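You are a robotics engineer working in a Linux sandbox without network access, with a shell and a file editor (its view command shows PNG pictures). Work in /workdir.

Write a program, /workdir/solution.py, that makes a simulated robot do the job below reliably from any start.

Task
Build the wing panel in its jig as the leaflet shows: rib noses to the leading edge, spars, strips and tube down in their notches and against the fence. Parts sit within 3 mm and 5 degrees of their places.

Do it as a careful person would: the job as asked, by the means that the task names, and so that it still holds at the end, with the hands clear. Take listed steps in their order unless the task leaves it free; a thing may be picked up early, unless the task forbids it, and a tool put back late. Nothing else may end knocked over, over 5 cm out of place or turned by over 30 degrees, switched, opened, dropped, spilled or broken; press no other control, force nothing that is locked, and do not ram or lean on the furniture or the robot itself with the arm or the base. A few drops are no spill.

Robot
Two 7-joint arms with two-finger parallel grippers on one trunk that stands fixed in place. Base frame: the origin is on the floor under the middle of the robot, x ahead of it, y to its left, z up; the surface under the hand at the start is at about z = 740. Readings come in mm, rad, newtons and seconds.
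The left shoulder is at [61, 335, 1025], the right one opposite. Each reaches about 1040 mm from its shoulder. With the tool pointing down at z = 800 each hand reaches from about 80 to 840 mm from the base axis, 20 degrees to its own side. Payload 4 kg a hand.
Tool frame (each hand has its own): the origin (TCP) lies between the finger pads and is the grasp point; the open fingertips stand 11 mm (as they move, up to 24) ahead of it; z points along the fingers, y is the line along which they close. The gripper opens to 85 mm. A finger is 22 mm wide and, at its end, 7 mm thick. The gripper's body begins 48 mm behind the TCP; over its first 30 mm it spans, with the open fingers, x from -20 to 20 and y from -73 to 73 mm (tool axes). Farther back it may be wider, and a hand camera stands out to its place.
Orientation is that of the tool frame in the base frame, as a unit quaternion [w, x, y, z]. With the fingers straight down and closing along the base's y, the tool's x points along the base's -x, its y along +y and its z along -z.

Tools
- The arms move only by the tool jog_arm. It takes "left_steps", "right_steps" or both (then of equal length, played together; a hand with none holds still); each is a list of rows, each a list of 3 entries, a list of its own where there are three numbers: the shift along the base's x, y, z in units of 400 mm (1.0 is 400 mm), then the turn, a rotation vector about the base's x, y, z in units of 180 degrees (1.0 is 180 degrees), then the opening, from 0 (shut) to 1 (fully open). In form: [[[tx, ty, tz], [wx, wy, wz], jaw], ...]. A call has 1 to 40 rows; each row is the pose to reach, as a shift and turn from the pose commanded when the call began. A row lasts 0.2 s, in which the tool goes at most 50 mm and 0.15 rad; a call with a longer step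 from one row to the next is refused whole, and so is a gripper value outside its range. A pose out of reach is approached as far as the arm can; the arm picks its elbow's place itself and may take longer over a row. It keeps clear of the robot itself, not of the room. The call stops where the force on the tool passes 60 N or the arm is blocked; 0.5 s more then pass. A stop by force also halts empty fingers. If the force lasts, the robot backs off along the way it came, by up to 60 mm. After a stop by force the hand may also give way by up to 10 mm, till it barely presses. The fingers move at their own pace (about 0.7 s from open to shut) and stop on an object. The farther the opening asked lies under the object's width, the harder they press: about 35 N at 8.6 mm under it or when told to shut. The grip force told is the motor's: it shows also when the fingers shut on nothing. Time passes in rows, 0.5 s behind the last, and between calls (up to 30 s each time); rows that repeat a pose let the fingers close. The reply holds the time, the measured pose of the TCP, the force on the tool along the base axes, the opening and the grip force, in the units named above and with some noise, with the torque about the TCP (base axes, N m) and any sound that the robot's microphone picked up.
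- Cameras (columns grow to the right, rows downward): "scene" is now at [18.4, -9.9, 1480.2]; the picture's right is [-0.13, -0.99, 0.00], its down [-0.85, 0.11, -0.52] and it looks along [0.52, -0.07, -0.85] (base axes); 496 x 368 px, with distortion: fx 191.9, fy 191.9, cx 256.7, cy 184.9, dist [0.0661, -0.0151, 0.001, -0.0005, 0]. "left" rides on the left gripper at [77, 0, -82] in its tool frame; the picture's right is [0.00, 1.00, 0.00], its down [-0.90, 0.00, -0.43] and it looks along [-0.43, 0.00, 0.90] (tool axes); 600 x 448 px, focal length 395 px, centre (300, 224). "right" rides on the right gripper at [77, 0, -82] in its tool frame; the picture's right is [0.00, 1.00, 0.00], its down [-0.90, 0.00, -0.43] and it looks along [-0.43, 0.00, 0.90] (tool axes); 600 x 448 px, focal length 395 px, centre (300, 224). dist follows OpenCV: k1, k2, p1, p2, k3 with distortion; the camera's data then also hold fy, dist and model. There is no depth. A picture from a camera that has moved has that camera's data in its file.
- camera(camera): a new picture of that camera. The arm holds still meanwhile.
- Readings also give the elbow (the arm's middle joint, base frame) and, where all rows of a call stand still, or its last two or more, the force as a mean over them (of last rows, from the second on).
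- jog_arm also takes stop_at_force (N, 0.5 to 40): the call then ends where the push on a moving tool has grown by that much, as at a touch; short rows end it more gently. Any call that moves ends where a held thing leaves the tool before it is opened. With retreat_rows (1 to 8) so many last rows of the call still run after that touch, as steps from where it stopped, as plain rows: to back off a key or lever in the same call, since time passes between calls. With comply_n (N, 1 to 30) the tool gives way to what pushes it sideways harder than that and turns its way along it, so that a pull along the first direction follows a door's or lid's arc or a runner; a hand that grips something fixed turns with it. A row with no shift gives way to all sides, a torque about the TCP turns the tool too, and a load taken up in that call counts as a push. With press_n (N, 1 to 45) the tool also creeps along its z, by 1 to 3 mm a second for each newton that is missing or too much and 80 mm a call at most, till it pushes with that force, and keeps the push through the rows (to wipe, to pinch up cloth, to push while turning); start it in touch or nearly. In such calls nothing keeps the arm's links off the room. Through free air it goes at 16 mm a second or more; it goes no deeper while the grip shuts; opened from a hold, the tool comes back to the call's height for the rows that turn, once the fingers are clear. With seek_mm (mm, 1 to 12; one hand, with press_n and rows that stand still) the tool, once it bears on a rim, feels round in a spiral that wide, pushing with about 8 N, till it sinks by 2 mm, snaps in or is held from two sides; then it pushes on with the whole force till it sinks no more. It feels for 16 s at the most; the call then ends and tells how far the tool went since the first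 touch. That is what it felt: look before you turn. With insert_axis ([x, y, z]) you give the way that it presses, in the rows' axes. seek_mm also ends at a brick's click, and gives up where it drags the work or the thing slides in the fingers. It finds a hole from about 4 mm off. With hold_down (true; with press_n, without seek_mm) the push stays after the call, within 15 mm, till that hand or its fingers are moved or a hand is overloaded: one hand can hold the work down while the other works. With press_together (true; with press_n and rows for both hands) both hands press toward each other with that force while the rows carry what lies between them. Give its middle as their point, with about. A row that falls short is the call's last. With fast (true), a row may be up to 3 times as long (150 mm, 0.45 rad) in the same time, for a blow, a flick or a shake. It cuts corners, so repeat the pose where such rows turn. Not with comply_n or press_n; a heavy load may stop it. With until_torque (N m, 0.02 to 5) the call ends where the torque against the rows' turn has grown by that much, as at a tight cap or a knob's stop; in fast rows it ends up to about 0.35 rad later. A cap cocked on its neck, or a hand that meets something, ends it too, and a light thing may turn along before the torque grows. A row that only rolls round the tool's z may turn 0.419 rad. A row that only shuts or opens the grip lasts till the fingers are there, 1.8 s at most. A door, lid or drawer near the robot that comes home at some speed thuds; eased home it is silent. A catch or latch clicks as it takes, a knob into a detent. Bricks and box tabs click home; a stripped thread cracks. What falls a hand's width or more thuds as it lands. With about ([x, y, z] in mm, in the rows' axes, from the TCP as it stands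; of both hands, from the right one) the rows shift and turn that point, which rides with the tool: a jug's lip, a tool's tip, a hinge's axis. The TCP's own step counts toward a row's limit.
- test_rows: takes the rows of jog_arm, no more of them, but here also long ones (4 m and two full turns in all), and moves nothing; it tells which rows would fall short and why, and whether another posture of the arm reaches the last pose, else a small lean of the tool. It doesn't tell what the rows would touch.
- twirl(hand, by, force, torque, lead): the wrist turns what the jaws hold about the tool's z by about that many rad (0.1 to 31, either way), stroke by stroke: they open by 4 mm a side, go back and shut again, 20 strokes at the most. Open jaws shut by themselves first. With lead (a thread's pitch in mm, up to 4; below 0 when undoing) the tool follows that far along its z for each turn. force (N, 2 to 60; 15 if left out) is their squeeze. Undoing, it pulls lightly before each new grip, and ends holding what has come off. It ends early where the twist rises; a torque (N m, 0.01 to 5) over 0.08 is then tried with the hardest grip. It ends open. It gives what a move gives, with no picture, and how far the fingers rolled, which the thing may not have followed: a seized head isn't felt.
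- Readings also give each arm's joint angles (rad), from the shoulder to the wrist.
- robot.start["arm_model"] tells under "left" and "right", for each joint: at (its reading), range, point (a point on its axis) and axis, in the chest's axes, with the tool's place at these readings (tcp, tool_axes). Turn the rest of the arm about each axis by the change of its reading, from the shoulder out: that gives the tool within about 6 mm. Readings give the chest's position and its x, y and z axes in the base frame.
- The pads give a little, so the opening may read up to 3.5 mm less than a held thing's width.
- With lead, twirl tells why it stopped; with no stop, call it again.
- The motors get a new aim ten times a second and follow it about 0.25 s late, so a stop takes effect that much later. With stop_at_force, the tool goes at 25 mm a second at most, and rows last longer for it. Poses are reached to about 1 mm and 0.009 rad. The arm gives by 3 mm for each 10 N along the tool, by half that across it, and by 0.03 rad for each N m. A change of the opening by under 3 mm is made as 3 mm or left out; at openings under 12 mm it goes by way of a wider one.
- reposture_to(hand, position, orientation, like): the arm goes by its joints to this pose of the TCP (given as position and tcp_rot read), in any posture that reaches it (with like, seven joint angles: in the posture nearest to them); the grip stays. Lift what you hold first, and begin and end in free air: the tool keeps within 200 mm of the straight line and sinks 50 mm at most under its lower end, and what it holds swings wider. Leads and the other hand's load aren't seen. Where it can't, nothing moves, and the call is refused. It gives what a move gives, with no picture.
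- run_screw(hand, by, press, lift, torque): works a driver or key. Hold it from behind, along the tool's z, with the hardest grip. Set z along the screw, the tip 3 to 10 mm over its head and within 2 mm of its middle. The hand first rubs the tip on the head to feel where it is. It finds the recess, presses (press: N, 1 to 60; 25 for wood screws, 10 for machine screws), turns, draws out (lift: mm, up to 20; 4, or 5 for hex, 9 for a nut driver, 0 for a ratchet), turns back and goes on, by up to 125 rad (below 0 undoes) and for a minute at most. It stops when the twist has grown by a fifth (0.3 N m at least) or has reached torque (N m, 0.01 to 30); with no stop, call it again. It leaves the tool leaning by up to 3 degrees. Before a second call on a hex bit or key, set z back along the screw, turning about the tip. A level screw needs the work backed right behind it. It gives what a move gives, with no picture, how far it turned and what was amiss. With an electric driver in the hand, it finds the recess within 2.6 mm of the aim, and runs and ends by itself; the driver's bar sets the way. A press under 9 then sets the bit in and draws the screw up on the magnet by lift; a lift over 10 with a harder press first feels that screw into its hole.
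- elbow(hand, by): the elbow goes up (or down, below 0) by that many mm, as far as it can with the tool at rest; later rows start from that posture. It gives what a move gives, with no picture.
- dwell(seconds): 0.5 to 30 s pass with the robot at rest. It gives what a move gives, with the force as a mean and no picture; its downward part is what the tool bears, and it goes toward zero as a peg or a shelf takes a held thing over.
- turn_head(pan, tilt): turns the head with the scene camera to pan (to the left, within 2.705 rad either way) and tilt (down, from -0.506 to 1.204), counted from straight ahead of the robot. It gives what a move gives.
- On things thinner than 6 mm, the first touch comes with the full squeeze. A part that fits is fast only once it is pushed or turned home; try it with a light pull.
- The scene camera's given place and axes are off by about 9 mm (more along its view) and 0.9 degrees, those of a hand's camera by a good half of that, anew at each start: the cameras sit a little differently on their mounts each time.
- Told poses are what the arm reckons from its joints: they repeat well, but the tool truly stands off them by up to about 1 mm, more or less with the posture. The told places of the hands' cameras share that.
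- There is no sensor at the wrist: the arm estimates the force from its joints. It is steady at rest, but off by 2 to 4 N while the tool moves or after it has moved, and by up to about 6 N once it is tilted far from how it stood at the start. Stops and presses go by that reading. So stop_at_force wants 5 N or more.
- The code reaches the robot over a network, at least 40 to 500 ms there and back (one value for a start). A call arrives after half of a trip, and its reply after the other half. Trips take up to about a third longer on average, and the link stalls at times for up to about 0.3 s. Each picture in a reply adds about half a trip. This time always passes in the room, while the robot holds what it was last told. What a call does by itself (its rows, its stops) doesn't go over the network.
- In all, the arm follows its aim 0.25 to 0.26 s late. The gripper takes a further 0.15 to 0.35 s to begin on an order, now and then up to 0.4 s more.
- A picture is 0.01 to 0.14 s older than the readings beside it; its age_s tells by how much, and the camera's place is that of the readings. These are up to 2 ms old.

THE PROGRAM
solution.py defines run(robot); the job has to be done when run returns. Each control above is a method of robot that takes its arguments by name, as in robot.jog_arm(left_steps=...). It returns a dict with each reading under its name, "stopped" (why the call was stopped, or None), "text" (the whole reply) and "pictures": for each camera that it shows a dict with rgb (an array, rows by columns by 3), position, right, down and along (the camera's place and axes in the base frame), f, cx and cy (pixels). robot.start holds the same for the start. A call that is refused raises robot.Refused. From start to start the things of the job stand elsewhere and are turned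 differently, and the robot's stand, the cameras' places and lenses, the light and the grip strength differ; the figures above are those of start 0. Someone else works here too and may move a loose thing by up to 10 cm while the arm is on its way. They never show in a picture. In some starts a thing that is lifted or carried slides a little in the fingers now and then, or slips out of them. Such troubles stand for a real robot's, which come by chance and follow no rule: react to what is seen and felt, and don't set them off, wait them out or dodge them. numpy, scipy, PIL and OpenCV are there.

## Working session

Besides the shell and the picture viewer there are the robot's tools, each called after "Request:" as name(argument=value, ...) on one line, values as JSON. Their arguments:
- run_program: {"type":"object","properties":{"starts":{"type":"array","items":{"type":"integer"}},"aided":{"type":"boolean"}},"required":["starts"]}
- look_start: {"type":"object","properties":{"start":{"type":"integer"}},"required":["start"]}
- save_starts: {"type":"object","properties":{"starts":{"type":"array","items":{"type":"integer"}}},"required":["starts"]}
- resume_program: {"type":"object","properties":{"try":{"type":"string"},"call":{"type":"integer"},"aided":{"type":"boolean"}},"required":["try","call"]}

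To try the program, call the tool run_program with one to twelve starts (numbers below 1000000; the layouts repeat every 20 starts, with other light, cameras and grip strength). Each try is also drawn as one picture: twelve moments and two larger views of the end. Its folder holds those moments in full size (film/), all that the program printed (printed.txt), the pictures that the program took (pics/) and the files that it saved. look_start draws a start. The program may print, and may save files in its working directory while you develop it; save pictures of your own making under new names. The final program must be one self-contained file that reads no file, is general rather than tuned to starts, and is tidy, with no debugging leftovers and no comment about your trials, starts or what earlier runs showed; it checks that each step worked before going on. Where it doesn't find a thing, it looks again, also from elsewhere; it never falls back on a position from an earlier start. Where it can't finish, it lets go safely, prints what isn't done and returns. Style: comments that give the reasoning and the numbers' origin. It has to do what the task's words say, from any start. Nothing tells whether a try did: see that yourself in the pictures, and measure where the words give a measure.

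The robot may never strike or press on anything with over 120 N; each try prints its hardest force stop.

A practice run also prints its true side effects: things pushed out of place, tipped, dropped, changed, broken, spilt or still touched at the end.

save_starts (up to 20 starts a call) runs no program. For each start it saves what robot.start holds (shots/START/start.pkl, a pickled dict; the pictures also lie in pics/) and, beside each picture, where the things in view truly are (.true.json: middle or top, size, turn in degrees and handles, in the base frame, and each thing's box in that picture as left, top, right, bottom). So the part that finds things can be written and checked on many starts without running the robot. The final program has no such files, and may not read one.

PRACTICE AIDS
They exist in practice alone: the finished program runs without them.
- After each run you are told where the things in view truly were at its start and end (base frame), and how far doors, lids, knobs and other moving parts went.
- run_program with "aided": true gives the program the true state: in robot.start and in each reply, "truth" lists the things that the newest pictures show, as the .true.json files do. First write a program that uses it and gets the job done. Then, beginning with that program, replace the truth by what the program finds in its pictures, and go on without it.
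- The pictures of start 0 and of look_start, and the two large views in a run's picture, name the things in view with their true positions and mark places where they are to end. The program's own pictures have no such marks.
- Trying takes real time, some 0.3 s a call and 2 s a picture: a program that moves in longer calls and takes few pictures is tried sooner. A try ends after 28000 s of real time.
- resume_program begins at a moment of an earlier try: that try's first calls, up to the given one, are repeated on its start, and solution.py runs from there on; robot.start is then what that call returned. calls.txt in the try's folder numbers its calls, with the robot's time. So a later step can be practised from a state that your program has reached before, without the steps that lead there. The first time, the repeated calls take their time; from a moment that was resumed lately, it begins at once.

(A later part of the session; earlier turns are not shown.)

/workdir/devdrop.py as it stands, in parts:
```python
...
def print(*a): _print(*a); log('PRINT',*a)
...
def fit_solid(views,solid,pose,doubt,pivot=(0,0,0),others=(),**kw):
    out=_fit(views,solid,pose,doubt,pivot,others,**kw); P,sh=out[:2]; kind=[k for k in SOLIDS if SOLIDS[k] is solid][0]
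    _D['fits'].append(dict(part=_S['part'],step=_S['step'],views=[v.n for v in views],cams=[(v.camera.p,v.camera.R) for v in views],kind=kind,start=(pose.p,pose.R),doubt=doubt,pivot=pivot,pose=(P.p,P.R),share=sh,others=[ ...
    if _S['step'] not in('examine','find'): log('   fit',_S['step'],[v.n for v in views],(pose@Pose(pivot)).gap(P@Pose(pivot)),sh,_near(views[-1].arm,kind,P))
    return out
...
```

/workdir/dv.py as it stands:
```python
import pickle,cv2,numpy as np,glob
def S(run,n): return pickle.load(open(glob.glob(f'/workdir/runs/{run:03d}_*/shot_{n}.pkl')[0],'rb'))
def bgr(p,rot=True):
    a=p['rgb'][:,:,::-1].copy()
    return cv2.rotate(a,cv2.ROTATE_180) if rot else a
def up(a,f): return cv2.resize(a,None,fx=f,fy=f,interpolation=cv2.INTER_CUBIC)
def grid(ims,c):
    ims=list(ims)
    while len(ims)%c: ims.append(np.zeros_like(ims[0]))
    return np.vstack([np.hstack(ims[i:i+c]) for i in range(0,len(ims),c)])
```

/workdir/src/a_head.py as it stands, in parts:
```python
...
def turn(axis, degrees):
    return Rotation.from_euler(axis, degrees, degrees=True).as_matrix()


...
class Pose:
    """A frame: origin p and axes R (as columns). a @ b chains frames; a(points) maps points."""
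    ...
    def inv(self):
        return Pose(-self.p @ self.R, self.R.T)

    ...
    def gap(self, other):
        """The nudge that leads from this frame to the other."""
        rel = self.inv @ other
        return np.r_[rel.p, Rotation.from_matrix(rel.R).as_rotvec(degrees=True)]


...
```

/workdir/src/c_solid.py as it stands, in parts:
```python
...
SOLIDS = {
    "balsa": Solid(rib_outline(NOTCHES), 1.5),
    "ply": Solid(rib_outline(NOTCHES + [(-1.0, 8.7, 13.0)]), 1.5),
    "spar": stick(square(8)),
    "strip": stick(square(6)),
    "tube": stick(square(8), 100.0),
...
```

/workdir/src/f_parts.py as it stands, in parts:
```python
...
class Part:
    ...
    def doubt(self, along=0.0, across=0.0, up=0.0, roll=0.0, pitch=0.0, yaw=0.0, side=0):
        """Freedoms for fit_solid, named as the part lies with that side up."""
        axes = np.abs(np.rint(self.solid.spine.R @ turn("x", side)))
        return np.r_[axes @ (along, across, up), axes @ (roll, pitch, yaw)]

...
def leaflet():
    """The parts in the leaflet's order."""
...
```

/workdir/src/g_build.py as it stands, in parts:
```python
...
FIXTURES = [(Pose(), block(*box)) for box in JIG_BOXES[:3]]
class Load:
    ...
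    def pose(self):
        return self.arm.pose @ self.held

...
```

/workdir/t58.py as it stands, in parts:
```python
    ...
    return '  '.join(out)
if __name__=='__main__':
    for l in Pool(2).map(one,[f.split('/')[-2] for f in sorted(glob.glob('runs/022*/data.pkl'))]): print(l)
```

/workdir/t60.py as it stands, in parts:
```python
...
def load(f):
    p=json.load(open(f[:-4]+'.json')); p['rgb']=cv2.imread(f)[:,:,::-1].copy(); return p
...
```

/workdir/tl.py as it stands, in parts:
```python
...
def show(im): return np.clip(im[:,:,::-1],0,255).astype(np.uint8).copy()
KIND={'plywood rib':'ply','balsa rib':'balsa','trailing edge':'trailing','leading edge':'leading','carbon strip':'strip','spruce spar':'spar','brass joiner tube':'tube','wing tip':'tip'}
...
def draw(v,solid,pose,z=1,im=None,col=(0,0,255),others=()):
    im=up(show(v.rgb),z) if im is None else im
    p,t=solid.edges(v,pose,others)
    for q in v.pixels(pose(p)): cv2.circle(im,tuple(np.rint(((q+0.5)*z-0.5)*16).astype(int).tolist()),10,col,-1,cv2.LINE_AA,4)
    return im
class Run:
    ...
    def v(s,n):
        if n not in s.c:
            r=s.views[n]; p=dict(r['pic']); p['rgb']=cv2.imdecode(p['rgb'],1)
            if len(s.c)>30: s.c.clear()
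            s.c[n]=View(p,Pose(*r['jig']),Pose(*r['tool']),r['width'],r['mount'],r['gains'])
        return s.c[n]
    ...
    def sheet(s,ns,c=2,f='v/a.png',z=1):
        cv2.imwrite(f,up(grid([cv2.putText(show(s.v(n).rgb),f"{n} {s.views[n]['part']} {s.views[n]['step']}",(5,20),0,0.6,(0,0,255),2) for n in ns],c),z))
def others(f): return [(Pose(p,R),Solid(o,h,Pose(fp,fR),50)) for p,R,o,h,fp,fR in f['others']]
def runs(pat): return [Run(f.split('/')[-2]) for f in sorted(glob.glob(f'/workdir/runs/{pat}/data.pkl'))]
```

```bash
cd /workdir && python - <<'E'
from tl import *
r=Run('023_start67'); last=None
for c in r.calls:
    if c['n']>425 and c['truth']:
        ribs=[t for t in c['truth'] if t['name']=='balsa rib']
        if not ribs: continue
        t=min(ribs,key=lambda t:t['centre'][1]); k=(np.round(t['centre']).tolist(),t['tilt'],t['yaw'])
        if k!=last and (last is None or abs(k[0][1]-last[0][1])<20): print(c['n'],c['part'],c['step'],c['call'],k); last=k
for c in r.calls:
    if 465<=c['n']<=472 or 500<=c['n']<=508: print(c['n'],c['step'],c['rep'].get('left_position'),c['rep'].get('left_contact_force'),str(c['rep'].get('stopped'))[:20])
print([(n,v['n'],v['part'],v['step']) for n,v in enumerate(r.views) if 425<v['n']<515])
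E
grep -A14 "trailing edge$" runs/023_start67/log.txt | cut -c1-200
```

```text
426 rib 9 measure jog_arm ([656.0, -115.0, 817.0], 0, -90.0)
429 rib 9 lower jog_arm ([655.0, -115.0, 810.0], 0, -89.0)
430 rib 9 lower jog_arm ([656.0, -115.0, 775.0], 0, -90.0)
504 trailing edge lower jog_arm ([652.0, -115.0, 792.0], 16, -89.0)
505 trailing edge lower jog_arm ([651.0, -114.0, 795.0], 19, -89.0)
506 trailing edge lower jog_arm ([656.0, -112.0, 781.0], 5, -87.0)
465 measure None None None
466 measure None None None
467 lower [739.6, 67.5, 820.6] [-0.4, 0.1, 1.1] None
468 lower [739.4, 68.0, 792.9] [-0.6, 0.4, 0.8] None
469 lower [737.9, 68.6, 792.7] [-0.9, -0.6, 1.1] None
470 lower [738.3, 68.3, 787.7] [-1.6, -0.5, 2.3] stopped in row 6 (le
471 insert [738.3, 68.4, 787.7] [-1.3, -0.5, 1.3] None
472 insert [738.0, 68.3, 804.4] [-0.1, -0.1, 1.6] None
500 measure [569.4, 64.0, 822.0] [-0.6, 0.1, 0.3] None
501 measure None None None
502 measure None None None
503 lower [566.0, 63.7, 814.1] [0.1, -0.3, -0.3] None
504 lower [567.0, 63.9, 787.8] [0.1, -0.7, 3.6] None
505 lower [568.0, 64.0, 786.3] [0.6, 0.2, 0.9] None
506 lower [567.9, 63.5, 782.2] [-0.4, -0.5, 1.5] stopped in row 4 (le
507 insert [567.7, 63.6, 782.1] [-1.6, -1.1, 0.0] None
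508 insert [568.1, 64.7, 798.4] [-1.0, -0.7, 1.6] None
[(89, 427, 'rib 9', 'measure'), (90, 428, 'rib 9', 'measure'), (91, 437, 'rib 9', 'seated'), (92, 441, 'leading edge', 'find'), (93, 444, 'leading edge', 'examine'), (94, 447, 'leading edge', 'examine'), (95, 450, 'leading edge', 'last_look'), (96, 465, 'leading edge', 'measure'), (97, 466, 'leading edge', 'measure'), (98, 477, 'leading edge', 'seated'), (99, 481, 'trailing edge', 'find'), (100, 484, 'trailing edge', 'examine'), (101, 487, 'trailing edge', 'last_look'), (102, 501, 'trailing edge', 'measure'), (103, 502, 'trailing edge', 'measure'), (104, 513, 'trailing edge', 'seated')]
901s call 477 trailing edge
   spot 99 trailing [(0.61, -30, 392, 88), (0.17, 142, 386, 88), (0.09, 180, 404, 100)]
   examine 100 1.43 [1.07, 1.43, 0.4, 0.5] [ 0.9  -0.37  0.    0.    0.   -0.3 ] T[ 0.8  1.3 -0.7] y0 t0
   grip left side 0 [178.  -0.   0.] [ 0. 20.  5.]
   fit last_look [101] [0.5  0.   0.   0.   0.   0.01] [0.96 0.  ] T[ 0.3  1.3 -0.7] y0 t0
    clasp 490 24.8 [ 0.2 -0.2  0.2] [-1.3, 0.1, 1.5]
    STOP 496 feel_fence the force on the tool changed by as much
   fence 1.4
   jig 103 [ 0.04 -0.31 -0.21  0.03 -0.04 -0.05] 1.0
   fit measure [102] [ 0.    0.    1.88  0.   -0.   -0.  ] [0.65 0.19] T[ 1.4  0.2 -3.7] y-0 t0
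   fit measure [103] [ 1.7  -0.    0.   -0.    0.   -0.43] [0.43 0.  ] T[-1.8  0.3 -2.5] y1 t0
    STOP 506 lower the force on the tool changed by as much
   lower 506 2.69 [ 0.05 -0.73  2.69 -0.11 -0.   -0.01] [-0.4, -0.5, 1.5] 24.8 T[-1.6  0.9 -1.8] y0 t0
   fit seated [104] [ 0.   -0.66  0.7  -0.08  0.    0.  ] [0.48 0.94] T[ 0.1  0.7 -2. ] y-0 t0
   fit seated [104] [ 0.   -0.66  0.7  -0.08  0.    0.  ] [0.48 0.94] T[ 0.1  0.7 -2. ] y-0 t0
```

```bash
cd /workdir && cat > t61.py <<'E'
# clarity of hunt fits: true vs phantom
from tl import *
for r in runs('02[123]*'):
    d=pickle.load(open(f'runs/{r.name}/data.pkl','rb')); R={tuple(x['views']):x for x in d.get('refines',[])}
    out=[]
    for f in r.fits:
        if len(f['views'])==4:
            P=Pose(*f['pose']); S=SOLIDS[f['kind']]; v=r.views[f['views'][0]]; c=(Pose(*v['jig'])@P)(S.spine.p)
            T=[t for n in f['views'] for t in r.views[n]['truth'] or [] if KIND.get(t['name'])==f['kind']]
            e=min([np.linalg.norm(t['centre']-c) for t in T],default=-1)
            out.append((f['kind'][:4],round(R[tuple(f['views'])]['found'][0],2),*f['share'].round(2).tolist(),int(e)))
    seen=set(); o=[]
    for x in out:
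        k=(x[0],x[-1]//3,round(x[2],1))
        if k not in seen and x[0]!='lead': seen.add(k); o.append(' '.join(map(str,x)))
    if o: print(r.name,' | '.join(o))
E
python t61.py
```

```text
021_start41 ply 0.59 0.55 0.46 0 | bals 0.59 0.69 0.48 1 | bals 0.39 0.42 0.27 52 | trai 0.76 0.62 0.75 3 | trai 0.74 0.61 0.59 2 | tube 0.64 0.74 0.57 1 | tube 0.58 0.64 0.62 1 | tip 0.63 0.71 0.5 -1
021_start42 ply 0.6 0.55 0.46 1 | ply 0.42 0.52 0.37 18 | bals 0.52 0.54 0.32 1 | trai 0.74 0.41 0.4 2 | trai 0.66 0.57 0.3 3 | trai 0.64 0.57 0.19 2 | tube 0.65 0.71 0.54 1 | tube 0.58 0.56 0.58 1 | tip 0.56 0.52 0.47 -1 | tip 0.56 0.57 0.42 -1
022_start44 bals 0.45 0.65 0.5 0
022_start45 stri 0.48 0.56 0.58 1
022_start46 tube 0.65 0.7 0.7 0 | tip 0.67 0.72 0.51 -1
022_start54 stri 0.56 0.63 0.63 1
022_start55 ply 0.57 0.61 0.42 0 | ply 0.54 0.5 0.28 7 | ply 0.54 0.38 0.25 4
022_start57 ply 0.53 0.65 0.51 0 | ply 0.53 0.61 0.43 1 | tip 0.71 0.66 0.59 -1 | spar 0.68 0.82 0.57 0 | stri 0.56 0.61 0.48 0 | stri 0.47 0.47 0.4 167 | stri 0.47 0.48 0.37 168 | stri 0.48 0.44 0.2 167
022_start58 ply 0.54 0.49 0.32 4 | ply 0.54 0.7 0.45 0 | ply 0.56 0.64 0.37 0
022_start59 tube 0.64 0.8 0.49 1
022_start60 stri 0.55 0.61 0.67 1
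023_start62 trai 0.81 0.53 0.15 5 | trai 0.81 0.58 0.41 1
023_start63 ply 0.54 0.61 0.49 0
023_start64 ply 0.57 0.65 0.55 0 | ply 0.55 0.63 0.61 0 | ply 0.52 0.82 0.63 1
023_start65 bals 0.51 0.73 0.5 1 | spar 0.7 0.73 0.63 0 | spar 0.7 0.83 0.54 0 | spar 0.69 0.86 0.53 0 | spar 0.44 0.39 0.19 90
023_start67 spar 0.7 0.81 0.64 1 | tube 0.59 0.53 0.25 153 | tube 0.58 0.57 0.2 157 | tube 0.58 0.53 0.14 163 | tube 0.62 0.6 0.2 162 | tube 0.6 0.59 0.2 149 | tube 0.58 0.67 0.25 174 | tube 0.59 0.6 0.17 143 | tube 0.58 0.49 0.12 156 | tube 0.61 0.57 0.2 166 | tube 0.59 0.57 0.21 179 | tube 0.59 0.56 0.22 145 | tube 0.62 0.53 0.12 161 | tube 0.6 0.51 0.14 148
023_start68 ply 0.57 0.59 0.57 1
023_start69 bals 0.42 0.47 0.23 68 | bals 0.41 0.47 0.23 77 | bals 0.41 0.39 0.17 75 | bals 0.39 0.4 0.19 73 | bals 0.44 0.47 0.2 74 | bals 0.45 0.41 0.11 78 | bals 0.42 0.43 0.11 158 | bals 0.43 0.46 0.17 146 | bals 0.44 0.41 0.09 145 | bals 0.44 0.45 0.18 162 | bals 0.43 0.44 0.18 143 | bals 0.44 0.44 0.18 139 | bals 0.43 0.48 0.16 157 | bals 0.42 0.44 0.13 130
```

```bash
cd /workdir && cat > t62.py <<'E'
from tl import *
import collections
D=collections.defaultdict(list)
for r in runs('02[123]*'):
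    for f in r.fits:
        if f['step']=='measure' and f['doubt'][2]==0:
            g=(Pose(*f['start'])@Pose(f['pivot'])).gap(Pose(*f['pose'])@Pose(f['pivot'])); S=SOLIDS[f['kind']]
            D[f['part'] if S.long else f['kind']].append((g[1-S.long],g[5],f['share'][0],r.name[-2:],f['views'][0]))
for k,v in D.items():
    a=np.array([x[:3] for x in v]); print(k,len(a),'mean',a.mean(0),'sd',a.std(0),'out',[(round(x[0],1),round(x[1],2),round(x[2],2),x[3],x[4]) for x in v if abs(x[0]-np.median(a[:,0]))>0.6 or abs(x[1])>0.35][:8])
E
python t62.py
```

```text
ply 58 mean [0.03 0.1  0.69] sd [0.46 0.35 0.21] out [(np.float64(-0.8), np.float64(1.26), np.float64(0.38), '42', 55), (np.float64(0.7), np.float64(0.31), np.float64(0.93), '45', 24), (np.float64(0.6), np.float64(-0.71), np.float64(0.43), '53', 30), (np.float64(0.8), np.float64(-0.04), np.float64(0.59), '55', 24), (np.float64(0.6), np.float64(0.29), np.float64(0.34), '55', 30), (np.float64(1.1), np.float64(-0.08), np.float64(0.35), '55', 44), (np.float64(0.8), np.float64(-0.03), np.float64(0.31), '55', 55), (np.float64(1.1), np.float64(0.13), np.float64(0.42), '55', 66)]
balsa 98 mean [-0.04  0.08  0.71] sd [0.38 0.2  0.19] out [(np.float64(-0.2), np.float64(0.35), np.float64(0.65), '44', 75), (np.float64(0.7), np.float64(-0.35), np.float64(0.37), '53', 48), (np.float64(0.8), np.float64(-0.7), np.float64(0.36), '53', 72), (np.float64(-0.9), np.float64(0.21), np.float64(0.67), '54', 57), (np.float64(-0.7), np.float64(0.3), np.float64(0.42), '54', 81), (np.float64(0.8), np.float64(-0.24), np.float64(0.33), '55', 79), (np.float64(1.0), np.float64(-0.23), np.float64(0.45), '55', 85), (np.float64(1.0), np.float64(-0.16), np.float64(0.39), '55', 93)]
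leading edge 18 mean [ 0.19 -0.04  0.59] sd [1.17 0.27 0.15] out [(np.float64(3.6), np.float64(-0.24), np.float64(0.27), '41', 109), (np.float64(-0.2), np.float64(-0.5), np.float64(0.29), '41', 120), (np.float64(0.7), np.float64(0.4), np.float64(0.3), '42', 98), (np.float64(-1.2), np.float64(-0.16), np.float64(0.66), '45', 78), (np.float64(1.2), np.float64(0.12), np.float64(0.68), '54', 93), (np.float64(-1.1), np.float64(-0.41), np.float64(0.73), '55', 117), (np.float64(1.3), np.float64(-0.34), np.float64(0.64), '58', 100), (np.float64(-1.1), np.float64(0.42), np.float64(0.82), '59', 78)]
joiner tube 20 mean [-0.08 -0.05  0.71] sd [0.88 0.2  0.11] out [(np.float64(0.7), np.float64(-0.28), np.float64(0.75), '42', 141), (np.float64(0.8), np.float64(-0.21), np.float64(0.73), '42', 164), (np.float64(-1.2), np.float64(-0.13), np.float64(0.77), '45', 90), (np.float64(0.9), np.float64(-0.2), np.float64(0.75), '54', 105), (np.float64(-1.3), np.float64(-0.21), np.float64(0.78), '55', 129), (np.float64(1.8), np.float64(-0.27), np.float64(0.6), '58', 112), (np.float64(-2.1), np.float64(0.25), np.float64(0.77), '59', 90), (np.float64(-0.6), np.float64(-0.07), np.float64(0.71), '60', 90)]
tip 16 mean [-0.2   0.67  0.67] sd [0.36 0.65 0.12] out [(np.float64(-0.1), np.float64(0.63), np.float64(0.75), '41', 200), (np.float64(-0.1), np.float64(0.9), np.float64(0.78), '42', 188), (np.float64(0.3), np.float64(0.37), np.float64(0.75), '42', 199), (np.float64(-0.1), np.float64(0.87), np.float64(0.91), '45', 96), (np.float64(-0.9), np.float64(1.35), np.float64(0.61), '46', 104), (np.float64(-0.4), np.float64(1.2), np.float64(0.6), '46', 115), (np.float64(0.2), np.float64(-0.39), np.float64(0.68), '53', 96), (np.float64(-0.7), np.float64(2.5), np.float64(0.38), '54', 111)]
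trailing edge 26 mean [-0.03 -0.05  0.58] sd [1.25 0.18 0.12] out [(np.float64(0.8), np.float64(-0.11), np.float64(0.69), '42', 113), (np.float64(-1.1), np.float64(-0.16), np.float64(0.63), '45', 84), (np.float64(0.8), np.float64(-0.07), np.float64(0.71), '46', 85), (np.float64(0.8), np.float64(-0.06), np.float64(0.67), '53', 84), (np.float64(0.9), np.float64(-0.09), np.float64(0.74), '54', 99), (np.float64(-1.1), np.float64(-0.1), np.float64(0.49), '55', 123), (np.float64(0.8), np.float64(-0.06), np.float64(0.73), '56', 92), (np.float64(1.7), np.float64(-0.36), np.float64(0.47), '58', 106)]
lower spar 18 mean [-0.28  0.04  0.74] sd [1.05 0.13 0.11] out [(np.float64(-1.7), np.float64(-0.08), np.float64(0.6), '45', 18), (np.float64(0.4), np.float64(0.04), np.float64(0.9), '46', 18), (np.float64(1.0), np.float64(0.12), np.float64(0.87), '54', 18), (np.float64(-1.1), np.float64(-0.21), np.float64(0.73), '55', 18), (np.float64(1.1), np.float64(0.1), np.float64(0.77), '56', 26), (np.float64(1.6), np.float64(-0.03), np.float64(0.75), '58', 18), (np.float64(-1.3), np.float64(0.13), np.float64(0.74), '59', 18), (np.float64(0.4), np.float64(0.15), np.float64(0.64), '62', 18)]
top spar 16 mean [-0.16  0.03  0.77] sd [0.96 0.17 0.1 ] out [(np.float64(-1.5), np.float64(-0.17), np.float64(0.73), '45', 102), (np.float64(1.1), np.float64(0.22), np.float64(0.82), '54', 117), (np.float64(-1.6), np.float64(-0.35), np.float64(0.64), '55', 141), (np.float64(0.8), np.float64(0.06), np.float64(0.76), '56', 110), (np.float64(-2.0), np.float64(0.15), np.float64(0.7), '59', 109), (np.float64(-1.2), np.float64(0.35), np.float64(0.74), '65', 171), (np.float64(-0.9), np.float64(0.18), np.float64(0.86), '65', 182)]
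front strip 13 mean [-0.25 -0.01  0.73] sd [0.88 0.24 0.12] out [(np.float64(-1.0), np.float64(-0.24), np.float64(0.52), '45', 108), (np.float64(0.7), np.float64(-0.64), np.float64(0.44), '46', 127), (np.float64(0.6), np.float64(0.25), np.float64(0.7), '54', 125), (np.float64(0.7), np.float64(0.26), np.float64(0.76), '54', 136), (np.float64(-1.6), np.float64(-0.02), np.float64(0.68), '55', 149), (np.float64(1.1), np.float64(-0.02), np.float64(0.82), '58', 132), (np.float64(-1.4), np.float64(0.08), np.float64(0.8), '59', 115), (np.float64(-0.8), np.float64(0.07), np.float64(0.76), '60', 108)]
rear strip 15 mean [-0.19  0.11  0.72] sd [1.1  0.21 0.09] out [(np.float64(-1.2), np.float64(-0.02), np.float64(0.85), '45', 125), (np.float64(-1.4), np.float64(0.05), np.float64(0.64), '55', 155), (np.float64(2.3), np.float64(-0.17), np.float64(0.53), '56', 122), (np.float64(-1.6), np.float64(0.44), np.float64(0.79), '56', 124), (np.float64(1.2), np.float64(-0.1), np.float64(0.65), '58', 138), (np.float64(-1.5), np.float64(0.2), np.float64(0.87), '59', 121), (np.float64(-0.8), np.float64(0.13), np.float64(0.73), '60', 121), (np.float64(-1.6), np.float64(0.66), np.float64(0.67), '65', 194)]
```

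```bash
cd /workdir && cat > t62.py <<'E'
from tl import *
for r in runs('02[123]*'):
    o={'left':[],'right':[]}
    for f in r.fits:
        if f['step']=='measure' and f['doubt'][2]==0:
            v=r.views[f['views'][0]]; T=Pose(*v['tool']); P=Pose(*f['pose']); y=T.inv(P(f['pivot']))[1]
            o[v['side']].append(f"{f['kind'][:2]}{y:+.1f}"+('?' if f['share'][0]<0.5 else ''))
    if o['left']: print(r.name[-2:],'L',' '.join(o['left']),'\n   R',' '.join(x[2:] if x[:2]!='ti' else x for x in o['right']))
E
python t62.py
```

```text
41 L le+3.6? le+0.2? tu+0.5 tu+0.6 tu+0.2 tu+0.3 tu+0.4 
   R +0.1 +0.2 ti+0.1
42 L le-0.7? tr-0.8 tu-0.7 tu-0.5 tu-0.8 
   R +0.0 +0.8? +0.6 +0.1 ti+0.1 ti-0.3
44 L sp+0.8 
   R +0.3? +0.1? +0.1 +0.0 +0.2 +0.0 -0.1 +0.2
45 L sp+1.7 le+1.2 tr+1.1 tu+1.2 sp+1.5 st+1.0 st+1.2 
   R -0.7 -0.2 -0.1 -0.3 -0.4 -0.5 -0.5 -0.1 -0.1 ti+0.1
46 L sp-0.4 le-0.4 tr-0.8 tu-0.1? sp-0.2 st-0.7? st-0.4 
   R +0.1 -0.1 +0.3 +0.1 +0.6 +0.4 +0.5 +0.1 +0.2 ti+0.9 ti+0.4
53 L sp+0.0 le-0.4 tr-0.8 tu-0.2 sp-0.7 st+0.3 st-0.3 
   R +0.2 -0.6? -0.4? -0.5? -0.7? +0.0 +0.2 +0.5 -0.8? ti+0.2
54 L sp-1.0 le-1.2 tr-0.9 tu-0.9 sp-1.1 sp-1.1 st-0.6 st-0.7 st-0.6 
   R +0.6? +0.3 +0.3 +0.9 +0.5 +0.4 -0.4 +0.7? +0.3 ti+0.7?
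55 L sp+1.1 le+1.1 tr+1.1? tu+1.3 sp+1.6 sp+1.3 st+1.6 st+1.4 
   R -0.8 -0.6? -1.1? -0.8? -1.1? -0.8? -1.0? -0.7 -1.0? -0.7? -0.3? -0.1? ti-0.1
56 L sp-1.1 le-0.7 tr-0.8 tu-0.4 sp-0.8 st-0.4 st-2.3 st-0.8 
   R -0.1 +0.4 +0.2 +0.4 +0.0 +0.3 +0.2 +0.6 +0.3 ti+0.2
57 L sp+0.3 le-0.2 le-0.1 tr+0.0 tu-0.0 sp-0.2 st-0.1 st+0.0 st-0.3 st-0.1 
   R +0.4 +0.0 +0.1 +0.3 +0.4 +0.3 +0.4 +0.3 +0.3 ti+0.2
58 L sp-1.6 le-1.3 tr-1.7? tu-1.8 sp-0.8 sp-1.3 st-1.1 st-1.2 
   R +0.1 +0.3 +0.3 +0.3 +0.5 -0.1 +0.5 +0.0 -0.2 ti+1.0
59 L sp+1.3 le+1.1 tr+1.5? tu+2.1 sp+2.0 st+1.4 st+1.5 
   R -0.7 -0.2 -0.4 -0.0 +0.1 -0.3 -0.2 +0.1 +0.7 ti-0.2
60 L sp+0.3 le+1.1 tr+0.5 tu+0.6 sp+0.4 st+0.8 st+0.8 
   R -0.3 -0.4 -0.0 -0.2 -0.1 -0.4 -0.2 +0.1 +0.2 ti-0.1
62 L sp-0.4 le-0.4 tr+0.8 tr+0.0? tr+1.0? tr-2.7? tr+0.0 tr-3.0? tr-0.6 tr-0.6 tr-0.7 tr+0.6 tr+0.3? tr+0.4 
   R -0.0 +0.2 -0.2 -0.2 -0.2 -0.1 -0.1 -0.1 +0.0
63 L sp+1.4 
   R -0.2 +0.0
64 L sp+0.1 le-0.2 tr-0.5 tu-0.6 sp-0.5 st+0.2 st-0.3 
   R +0.4 +1.1? +0.4? +0.8 +0.5 +0.1 +0.0 +0.6 +0.3 ti-0.4
65 L sp+1.5 le+1.3 tr+0.9 tu+0.9? sp+1.2 sp+0.9 st+1.3 st+1.6 
   R -0.1 -0.1 +0.1 +0.0 -0.1 +0.1 -0.3? -0.3 -0.3 ti+0.2
67 L sp-1.4 le-1.1 tr-1.7? 
   R +0.4 +0.1 -0.9? +0.3 +0.2 -0.5? +0.5 +0.2 -0.2? -0.1?
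68 L sp+1.5 
   R -0.1 +0.2
69 L sp+1.2 
   R -0.2 -0.5 +0.1 -0.2 -0.2? +0.2? -0.2? -0.3?
```

```bash
cd /workdir && cat > t62.py <<'E'
from tl import *
for r in runs('02[23]*'):
    o={'left':[],'right':[]}
    for f in r.fits:
        if f['step']=='measure' and f['doubt'][2]==0:
            v=r.views[f['views'][0]]; T=Pose(*v['tool']); P=Pose(*f['pose']); S=SOLIDS[f['kind']]
            a=T.R.T@P.R[:,S.long]; a*=np.sign(a[0]); y=T.inv(P(f['pivot']))[1]
            # offset 60 mm ahead of the pads
            o[v['side']].append(f"{f['kind'][:2]}{np.degrees(a[1]):+.2f}"+('?' if f['share'][0]<0.5 else ''))
    if len(o['left'])>1: print(r.name[-2:],'L',' '.join(o['left'][:8]),'| R',' '.join(x[2:] if x[:2]!='ti' else x for x in o['right'][:11]))
r=Run('023_start67')
ims=[]
for f in r.fits:
    if f['views'][0] in (97,103): v=r.v(f['views'][0]); ims+= [show(v.rgb),draw(v,SOLIDS[f['kind']],Pose(*f['pose']))]
cv2.imwrite('v/a.png',grid(ims,2))
E
python t62.py
```

```text
45 L sp+0.08 le+0.16 tr+0.16 tu+0.13 sp+0.17 st+0.24 st+0.02 | R -0.31 -0.01 +0.04 -0.09 -0.15 -0.11 -0.10 -0.18 -0.12 ti-0.87
46 L sp-0.04 le-0.25 tr+0.07 tu+0.21? sp-0.01 st+0.64? st-0.12 | R -0.22 -0.20 -0.21 -0.23 -0.22 -0.19 -0.22 -0.22 -0.20 ti-1.35 ti-1.20
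53 L sp-0.05 le-0.07 tr+0.06 tu+0.12 sp-0.05 st-0.08 st+0.01 | R -0.24 +0.71? -0.06? +0.25? +0.35? +0.04 -0.10 -0.16 +0.70? ti+0.39
54 L sp-0.12 le-0.12 tr+0.09 tu+0.20 sp-0.22 sp-0.12 st-0.25 st-0.26 | R -0.03? -0.02 -0.10 -0.21 -0.09 -0.09 -0.22 -0.30? -0.28 ti-2.50?
55 L sp+0.21 le+0.41 tr+0.10? tu+0.21 sp+0.35 sp+0.17 st+0.02 st-0.05 | R +0.04 -0.29? +0.08? +0.03? -0.13? +0.24? +0.23? +0.12 +0.16? +0.17? +0.12?
56 L sp-0.10 le+0.12 tr+0.06 tu-0.18 sp-0.06 st-0.03 st+0.17 st-0.27 | R -0.23 +0.03 +0.06 -0.09 -0.02 +0.07 -0.03 -0.09 -0.06 ti-0.54
57 L sp+0.15 le+0.10 le+0.08 tr+0.02 tu-0.18 sp+0.20 st+0.27 st-0.04 | R -0.27 -0.20 -0.22 -0.31 -0.29 -0.23 -0.31 -0.44 -0.38 ti-0.43
58 L sp+0.03 le+0.34 tr+0.36? tu+0.27 sp+0.04 sp-0.00 st+0.02 st+0.10 | R +0.01 -0.24 -0.03 +0.04 -0.05 -0.11 +0.03 -0.02 -0.11 ti-0.51
59 L sp-0.13 le-0.42 tr+0.05? tu-0.25 sp-0.15 st-0.08 st-0.20 | R -0.37 -0.21 -0.24 -0.25 -0.24 -0.22 -0.33 -0.19 -0.28 ti-0.60
60 L sp-0.11 le+0.01 tr+0.05 tu+0.07 sp-0.01 st-0.07 st-0.13 | R -0.01 +0.13 +0.00 -0.07 -0.07 +0.02 -0.05 +0.00 -0.04 ti-0.54
62 L sp-0.15 le-0.13 tr+0.14 tr-0.10? tr+0.10? tr+0.03? tr-0.11 tr-0.11? | R -0.07 -0.22 -0.13 +0.08 -0.06 +0.02 -0.02 -0.03 -0.01
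64 L sp-0.03 le-0.01 tr+0.03 tu+0.27 sp-0.02 st-0.08 st-0.14 | R -0.01 -0.83? -0.81? +0.00 +0.10 +0.05 -0.06 -0.13 +0.06 ti+0.40
65 L sp-0.38 le-0.17 tr-0.08 tu-0.43? sp-0.35 sp-0.18 st-0.23 st-0.66 | R -0.17 +0.10 +0.09 -0.14 -0.09 -0.06 +0.13? +0.07 -0.22 ti-0.44
67 L sp+0.15 le+0.44 tr+0.43? | R +0.15 -0.17 +1.15? -0.18 -0.09 -0.07? +0.05 +0.03 +0.39? +0.32?
```

View /workdir/v/a.png

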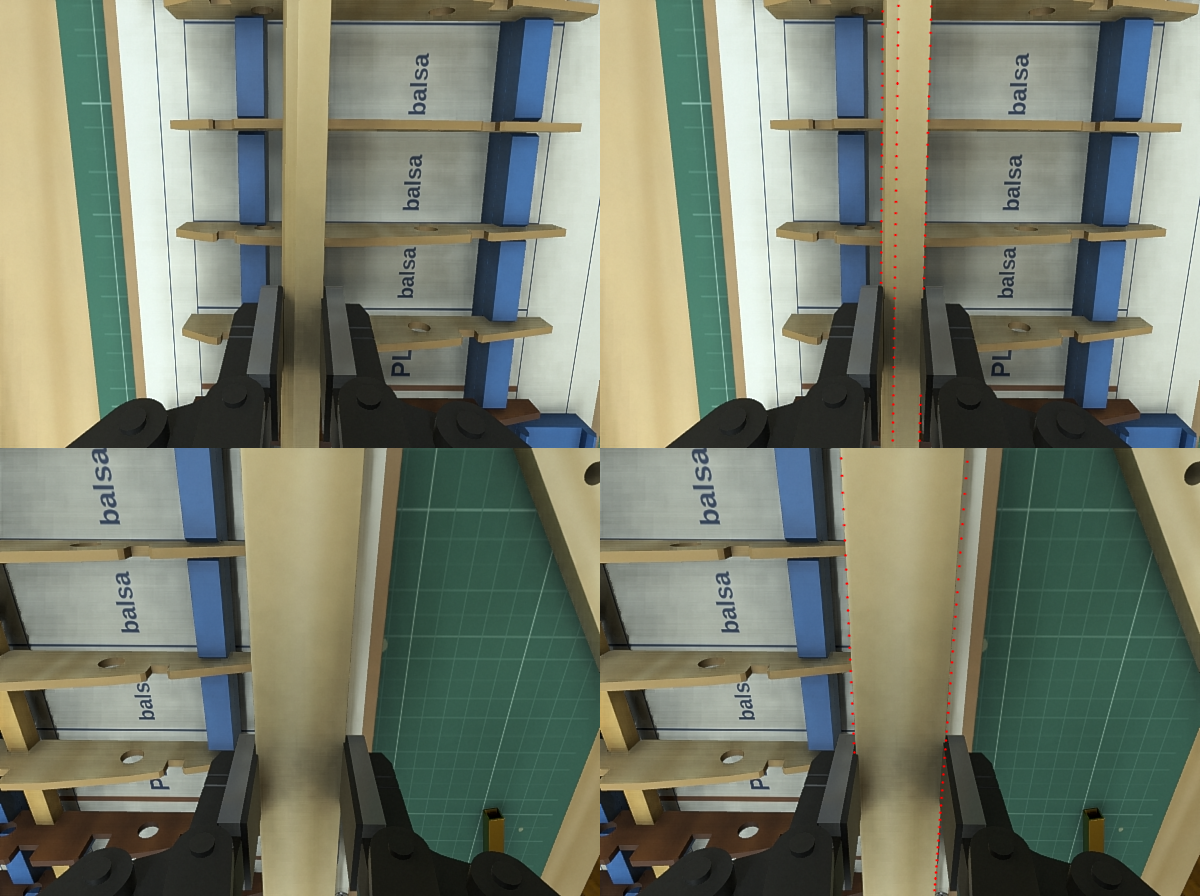

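```bash
cd /workdir
cat > t63.py <<'E'
# all ribs in the sticks' seated views
from tl import *
import sys
from multiprocessing import Pool
L=leaflet()
def job(name):
    r=Run(name); out=[]
    for f in r.fits:
        if f['step']=='seated' and f['part'] in('trailing edge','rear strip') and f['doubt'][2]<3:
            v=r.v(f['views'][0]); v.camera=Pose(*f['cams'][0]); k=[p.name for p in L].index(f['part']); row=[]
            for p in L[1:10]:
                o=FIXTURES+[(q.place,q.solid) for q in L[:k+1] if q is not p]
                P,c=fit_solid([v],p.solid,p.place,p.doubt(2,1.5),others=o)
                row.append(f"{c[0]*100:.0f}/{c[1]*100:.0f}")
            out.append(name[-2:]+' '+f['part'][:2]+' '+str(f['views'][0])+' '+' '.join(row))
    return out
if __name__=='__main__':
    with Pool(4) as p:
        for o in p.map(job,[f.split('/')[-2] for f in sorted(glob.glob('runs/02[23]*/data.pkl'))]): 
            for l in o[:2]: print(l)
    r=Run('023_start67'); r.sheet([98,104],2)
E
nproc; time python t63.py
```

```text
2
64 tr 199 40/61 55/48 54/46 60/63 67/57 71/66 71/59 70/61 89/59
64 re 232 55/42 64/51 63/34 73/73 80/76 79/67 77/64 66/68 63/80
65 tr 107 40/56 51/38 55/39 60/39 64/49 74/63 62/58 63/48 68/56
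65 re 195 56/40 62/36 67/41 70/26 78/67 82/67 71/56 76/63 67/75
67 tr 104 39/53 53/41 52/36 59/48 58/47 63/51 61/57 57/53 39/37
real	0m10.681s
user	0m13.491s
sys	0m2.447s
```

View /workdir/v/a.png

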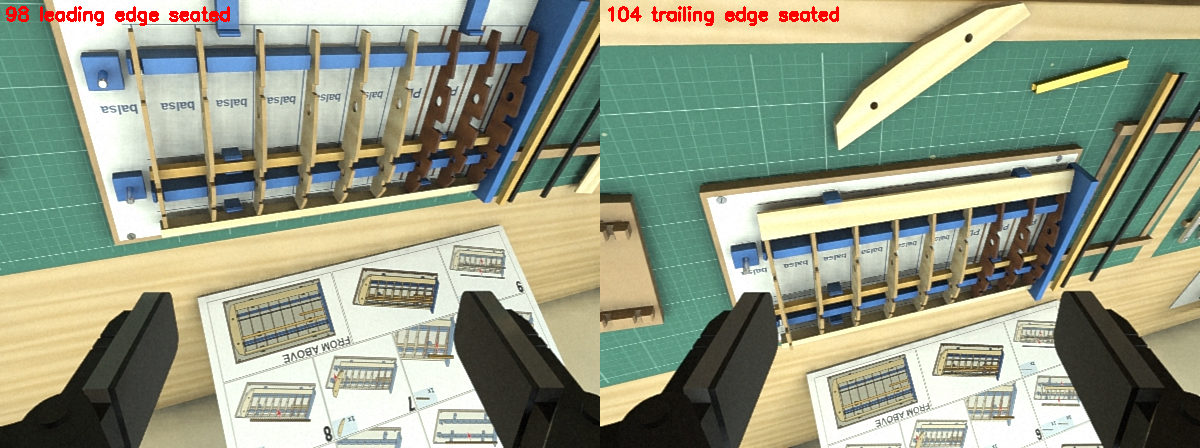

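```bash
cd /workdir && cat > t64.py <<'E'
from tl import *
K={p.kind:p for p in leaflet()}
def ang(P,S): return np.round(Rotation.from_matrix((P@S.spine).R).as_euler('ZYX',degrees=True)).astype(int).tolist()
for r in runs('021*')+runs('023_start6[257]')+runs('022_start5[47]'):
    d=pickle.load(open(f'runs/{r.name}/data.pkl','rb')); n=0
    for x in d.get('refines',[]):
        part=K[x['kind']]; S=part.solid
        if not part.stick or x['found'][0]<0.45: continue
        F=[f for f in r.fits if f['views']==x['views']]
        if not F: continue
        n+=1
        if n>4 and '67' in r.name: break
        views=[r.v(k) for k in x['views']]; known=others(F[0]); pose=Pose(*x['found'][1:])
        sp=pose@S.spine; yaw,pitch,_=Rotation.from_matrix(sp.R).as_euler('ZYX',degrees=True)
        flat=Pose(sp.p,turn('ZY',(yaw,pitch)))@S.spine.inv
        starts=[pose]+[flat@v for v in (part.variants if part.keyed else [Pose()])]
        fits=[fit_solid(views,S,s,part.doubt(4,3,4,8,1,1),S.spine.p,known) for s in starts]
        v=r.views[x['views'][0]]; J=Pose(*v['jig'])
        T=[t for k in x['views'] for t in r.views[k]['truth'] or [] if KIND.get(t['name'])==x['kind']]
        def err(P):
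            c=(J@P)(S.spine.p); t=min(T,key=lambda t:np.linalg.norm(t['centre']-c)); return np.round((t['centre']-c),1),t['tilt']
        o=np.argsort([-f[1].sum() for f in fits[1:]])+1
        print(r.name[-2:],x['kind'][:4],'free',ang(fits[0][0],S),fits[0][1],*err(fits[0][0]),'| flat',ang(fits[o[0]][0],S),fits[o[0]][1],err(fits[o[0]][0])[0],[round(float(fits[k][1].sum()),2) for k in o[1:3]])
E
time python t64.py
```

```text
41 lead free [-48, -9, -5] [0.68 0.64] [ 0.3 -1.4  0.6] 168 | flat [132, 9, -175] [0.68 0.64] [ 0.3 -1.4  0.6] [1.32, 0.97]
41 lead free [90, 0, -147] [0.43 0.25] [ 2.8 -0.5 -0.9] 132 | flat [90, 0, 4] [0.36 0.53] [ 0.2 -1.  -1.6] [0.89, 0.8]
41 trai free [104, -4, 168] [0.62 0.75] [-0.4 -1.6  2.8] 4 | flat [104, -4, -1] [0.82 0.68] [ 0.5 -1.2  0.4] [1.24, 0.99]
41 trai free [104, -4, 168] [0.63 0.67] [-0.1 -1.7  2.5] 4 | flat [105, -4, -1] [0.83 0.74] [ 0.8 -1.3 -0. ] [1.22, 0.86]
41 trai free [105, -4, 168] [0.61 0.61] [-0.8 -1.5  2.5] 4 | flat [105, -4, -1] [0.78 0.65] [ 0.1 -1.2 -0. ] [1.21, 1.21]
41 tube free [-102, 0, -95] [0.74 0.56] [ 0.9 -1.2  0.6] 0 | flat [-102, 0, -5] [0.75 0.57] [ 0.9 -1.2  0.6] []
41 tube free [90, -22, -178] [0.64 0.62] [ 0.1 -1.2  0.6] 22 | flat [90, -22, 2] [0.64 0.62] [ 0.1 -1.2  0.7] []
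41 tube free [-89, 22, 180] [0.67 0.59] [ 0.2 -1.   0.1] 22 | flat [-89, 22, 0] [0.67 0.59] [ 0.2 -1.   0.1] []
42 lead free [23, -5, -22] [0.51 0.38] [-1.2  0.5  0.8] 145 | flat [23, -5, 86] [0.63 0.27] [-1.1  0.2  0.7] [0.9, 0.76]
42 trai free [100, 0, 153] [0.4  0.49] [-2.4 -1.6  1.4] 13 | flat [-80, 0, -170] [0.54 0.24] [-0.6 -0.9 -0.8] [0.78, 0.68]
42 trai free [-90, 0, 162] [0.57 0.31] [-0.5 -1.5 -2.8] 170 | flat [90, 0, -170] [0.62 0.49] [-0.8 -0.5 -0.9] [1.08, 0.82]
42 trai free [-90, 0, 161] [0.57 0.19] [-0.5 -0.1 -2.7] 170 | flat [90, 0, -170] [0.6  0.54] [-0.7 -0.6 -0.8] [0.82, 0.6]
42 tube free [-25, 0, 179] [0.71 0.51] [-0.8 -1.2 -0.8] 0 | flat [-25, 0, -1] [0.71 0.53] [-0.8 -1.2 -0.8] []
42 tube free [-89, 21, -178] [0.57 0.58] [-0.6 -0.9 -0.1] 21 | flat [-89, 21, 2] [0.56 0.58] [-0.6 -0.9 -0.1] []
42 tube free [-90, 22, -91] [0.64 0.62] [ 0.2 -0.9 -1.1] 22 | flat [-90, 22, -1] [0.64 0.61] [ 0.2 -0.9 -1.1] []
62 trai free [105, 6, -17] [0.53 0.15] [ 0.4  2.8 -4.7] 6 | flat [105, 6, 2] [0.8  0.84] [-0.1  1.6 -0.1] [0.85, 0.81]
62 trai free [-75, -6, 35] [0.58 0.4 ] [ 0.3  0.8 -1.2] 6 | flat [105, 6, 2] [0.8  0.82] [0.2 1.  0. ] [0.87, 0.79]
62 trai free [167, 10, -21] [0.49 0.35] [ 0.6  1.6 -2.8] 10 | flat [167, 10, -2] [0.76 0.77] [-0.4  0.5  0.4] [1.09, 0.8]
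62 trai free [140, 9, -18] [0.49 0.21] [ 0.6  0.7 -4.3] 9 | flat [140, 9, 0] [0.77 0.76] [-0.5  0.3 -0.5] [1.16, 0.74]
65 spar free [14, 0, -90] [0.73 0.63] [-0.1 -0.1 -0.1] 0 | flat [14, 0, 1] [0.73 0.64] [-0.1 -0.1 -0.1] []
65 spar free [-166, 0, -1] [0.83 0.54] [-0.1 -0.1  0.2] 0 | flat [-166, 0, -1] [0.83 0.53] [-0.1 -0.1  0.2] []
65 spar free [14, 0, -89] [0.86 0.53] [ 0.1 -0.4  0.3] 0 | flat [14, 0, 1] [0.85 0.5 ] [ 0.1 -0.4  0.3] []
65 spar free [-166, 0, -1] [0.89 0.48] [-2.4 -0.8  0.2] 0 | flat [-166, 0, -1] [0.89 0.46] [-2.2 -0.8  0.2] []
65 spar free [14, 0, -89] [0.78 0.51] [-0.1 -0.3  0.2] 0 | flat [14, 0, 1] [0.78 0.53] [-0.1 -0.3  0.2] []
65 spar free [-90, 3, -1] [0.68 0.62] [ 0.9 -0.1 -0.6] 3 | flat [-90, 3, -2] [0.68 0.61] [ 0.9 -0.1 -0.6] []
67 spar free [178, 0, -3] [0.81 0.62] [-1.6  0.4  0.6] 0 | flat [178, 0, -1] [0.81 0.68] [-1.7  0.5  0.5] []
67 tube free [90, 0, -18] [0.53 0.25] [-88.7 124.8  -4.8] 0 | flat [90, 0, -18] [0.52 0.25] [-88.7 125.3  -4.8] []
67 tube free [-90, 0, 18] [0.57 0.27] [-88.7 132.8  -5.1] 0 | flat [-90, 0, 18] [0.55 0.2 ] [-88.7 130.5  -5. ] []
67 tube free [90, 0, -19] [0.58 0.24] [-88.7 129.7  -4.9] 0 | flat [90, 0, 1] [0.39 0.22] [-89.5 131.5  -6.3] []
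54 stri free [-90, 0, 1] [0.64 0.63] [-0.  -0.5  1.7] 0 | flat [-90, 0, 1] [0.63 0.63] [-0.  -0.5  1.7] []
54 stri free [-90, 0, 0] [0.64 0.72] [-0.4 -0.   1.3] 0 | flat [-90, 0, 0] [0.64 0.72] [-0.4 -0.   1.3] []
57 spar free [90, 0, -88] [0.83 0.56] [ 0.2  0.2 -0.5] 0 | flat [90, 0, 2] [0.82 0.57] [ 0.2  0.3 -0.5] []
57 stri free [-90, 0, 0] [0.61 0.48] [-0.   0.8  0.3] 0 | flat [-90, 0, 0] [0.61 0.48] [-0.   0.8  0.3] []
57 stri free [90, 0, -58] [0.47 0.4 ] [164.9  -6.8  29.1] 0 | flat [90, 0, 5] [0.39 0.35] [161.8  -4.5  26.1] []
57 stri free [90, 0, 28] [0.43 0.11] [164.9   8.8  28.7] 0 | flat [90, 0, 5] [0.58 0.34] [159.6   9.7  21.3] []
57 stri free [-90, 0, 61] [0.44 0.34] [164.8  -6.3  28.4] 0 | flat [-90, 1, -12] [0.42 0.45] [155.3   1.1  26.7] []
57 stri free [90, 0, 31] [0.45 0.4 ] [164.9  -6.3  28.3] 0 | flat [90, 0, -9] [0.43 0.41] [160.7  -3.6  23.7] []
57 stri free [90, -1, -82] [0.48 0.47] [165.6  -7.7  28.5] 0 | flat [90, 0, -14] [0.47 0.14] [158.7  -6.7  21.5] []
57 stri free [-90, 0, 59] [0.48 0.35] [164.8  -6.4  28.4] 0 | flat [-90, 1, -14] [0.41 0.6 ] [155.1   0.8  26.6] []
57 stri free [-90, 0, -30] [0.43 0.29] [164.9  -6.7  28.9] 0 | flat [-90, -1, 2] [0.31 0.32] [161.   -5.   24.7] []
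real	6m55.986s
user	6m57.332s
sys	0m2.612s
```

```bash
cd /workdir && cat ed.py && cp -r src src_v2 && grep -n "" runs/023_start69/log.txt | grep -nE "grip|PRINT|PLAN|REFUSED|STOP" | sed -n '1,200p' | grep -B3 -A1 "PRINT.*arm" | cut -c1-220
```

```text
def sub(f,a,b,n=1):
    f=f if '.' in f else __import__('glob').glob(f'/workdir/src/{f}*.py')[0]
    s=open(f).read(); assert s.count(a)>=1,(f,a); open(f,'w').write(s.replace(a,b) if n==0 else s.replace(a,b,n))
120:120:   grip left side 90 [ 78. -36.   1.] [19.  9. 14.]
121:121:   REFUSED 308 pick reposture_to it found no way there; nothing moved
122:122:   REFUSED 309 pick reposture_to it found no way there; nothing moved
124:124:PRINT rib 7: the left arm did not get there: it fell short
125:125:    STOP 313 find the arm was blocked (hand on the other a
--
291:291:   REFUSED 918 find reposture_to it found no way there; nothing moved
292:292:   REFUSED 919 find reposture_to it found no way there; nothing moved
293:293:    STOP 920 find the arm was blocked (hand on the other a
295:295:PRINT rib 9: the left arm did not get there: stopped in row 20 (right hand): the arm was blocked (hand on the other arm); the commanded pose is now the measured one
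297:297:PRINT Stopped: the rib 9 could not be put in. Not done: rib 9, leading edge, trailing edge, joiner tube, wing tip, top spar, front strip, rear strip.
```

```bash
cd /workdir && python - <<'E'
from tl import *
r=Run('023_start69')
for c in r.calls:
    if 307<=c['n']<=315 or 912<=c['n']<=923:
        p=c['rep']; print(c['n'],c['step'],c['call'],c['kw'].get('hand',[k for k in c['kw']][0]),np.round(c['kw'].get('position',0)),'L',p.get('left_position'),p.get('left_elbow'),'R',p.get('right_position'),p.get('left_contact_force'),p.get('right_contact_force'),str(p.get('stopped'))[:70])
E
cat runs/023_start69/printed.txt | tail -3
```

```text
307 pick jog_arm right_steps 0 L [429.9, 399.7, 1009.9] [167.0, 571.0, 1353.0] R [456.0, -424.9, 883.2] [0.9, 1.1, 2.7] [0.7, 0.7, 1.4] None
308 pick reposture_to right [ 430. -400. 1010.] L [429.9, 399.7, 1009.9] [167.0, 571.0, 1353.0] R [430.0, -399.7, 1010.0] [-0.1, 1.6, 1.1] [1.5, -1.4, 0.1] None
309 pick reposture_to left [ 430.  400. 1010.] L [429.9, 399.8, 1010.0] [167.0, 571.0, 1353.0] R [430.2, -400.1, 1010.1] [0.0, 1.7, 1.2] [1.3, -1.4, 0.4] None
310 pick jog_arm left_steps 0 L [471.3, -393.0, 901.5] [384.1, 70.9, 1095.1] R [427.5, -403.0, 1010.1] [7.9, 6.0, 0.1] [-6.5, -5.6, 0.1] None
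311 pick jog_arm left_steps 0 L [450.9, -402.0, 804.0] [381.1, 59.1, 1054.0] R [430.2, -400.0, 1010.2] [2.2, 0.3, 2.5] [1.1, -0.3, 0.7] None
312 let_go jog_arm left_steps 0 L [448.0, -398.8, 827.1] [378.1, 58.0, 1066.9] R [430.3, -400.8, 1013.4] [2.3, 2.7, -6.1] [0.2, -1.5, 7.8] None
313 find jog_arm left_steps 0 L [440.3, -393.6, 826.8] [367.2, 45.1, 1070.1] R [430.8, -401.7, 1014.6] [0.7, 0.7, -0.3] [1.5, 0.6, 3.1] stopped in row 2 (left hand): the arm was blocked (hand on the other a
314 find reposture_to left [ 430.  400. 1010.] L [429.6, 400.4, 1009.9] [164.0, 566.2, 1357.1] R [430.8, -400.8, 1012.6] [0.0, 1.1, -0.1] [1.0, 0.5, 1.3] None
315 survey reposture_to right [ 340. -306. 1080.] L [429.9, 400.0, 1010.0] [165.0, 566.0, 1357.0] R [340.5, -306.0, 1079.8] [0.5, 3.3, 1.6] [1.6, -0.5, 1.2] None
912 find camera camera 0 L None None R None None None None
913 find jog_arm left_steps 0 L [561.6, -350.5, 883.6] [395.0, 100.1, 1132.9] R [430.0, -399.9, 1010.4] [3.6, 1.5, 2.6] [0.2, 0.5, 1.2] None
914 find reposture_to left [ 430.  400. 1010.] L [430.2, 400.2, 1010.2] [165.9, 567.0, 1356.0] R [430.0, -399.8, 1010.4] [0.9, 4.3, 1.4] [1.4, 1.1, 1.1] None
915 find jog_arm left_steps 0 L [504.7, -372.7, 879.9] [350.1, 67.0, 1179.0] R [430.1, -399.9, 1010.8] [2.6, 2.0, 1.2] [0.8, 0.7, 2.8] None
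916 find jog_arm left_steps 0 L [505.9, -372.3, 879.8] [350.1, 67.0, 1179.0] R [429.9, -400.0, 1010.4] [3.8, 1.5, 0.9] [0.2, 1.4, 1.0] None
917 find camera camera 0 L None None R None None None None
918 find jog_arm left_steps 0 L [506.1, -372.2, 882.6] [350.0, 67.9, 1180.9] R [430.0, -400.0, 1010.7] [1.4, 1.4, 1.8] [1.2, 0.3, 1.1] None
919 find reposture_to left [ 430.  400. 1010.] L [429.5, 400.4, 1009.9] [164.0, 568.0, 1356.1] R [430.0, -399.9, 1010.4] [1.8, 2.6, 2.2] [1.7, -0.5, 0.9] None
920 find jog_arm left_steps 0 L [495.6, -402.3, 884.1] [290.0, 16.0, 1184.9] R [460.4, -469.4, 1017.0] [-6.0, -4.5, -3.5] [1.4, -1.7, -1.8] stopped in row 20 (right hand): the arm was blocked (hand on the other
921  reposture_to left [ 430.  400. 1010.] L [429.7, 400.0, 1010.0] [166.1, 567.9, 1354.8] R [461.3, -467.9, 1017.4] [2.1, 4.1, 1.6] [1.5, -0.6, 1.3] None
rib 9: the fingers shut to 0.0 mm, not 3.0
rib 9: the left arm did not get there: stopped in row 20 (right hand): the arm was blocked (hand on the other arm); the commanded pose is now the measured one
Stopped: the rib 9 could not be put in. Not done: rib 9, leading edge, trailing edge, joiner tube, wing tip, top spar, front strip, rear strip.
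```

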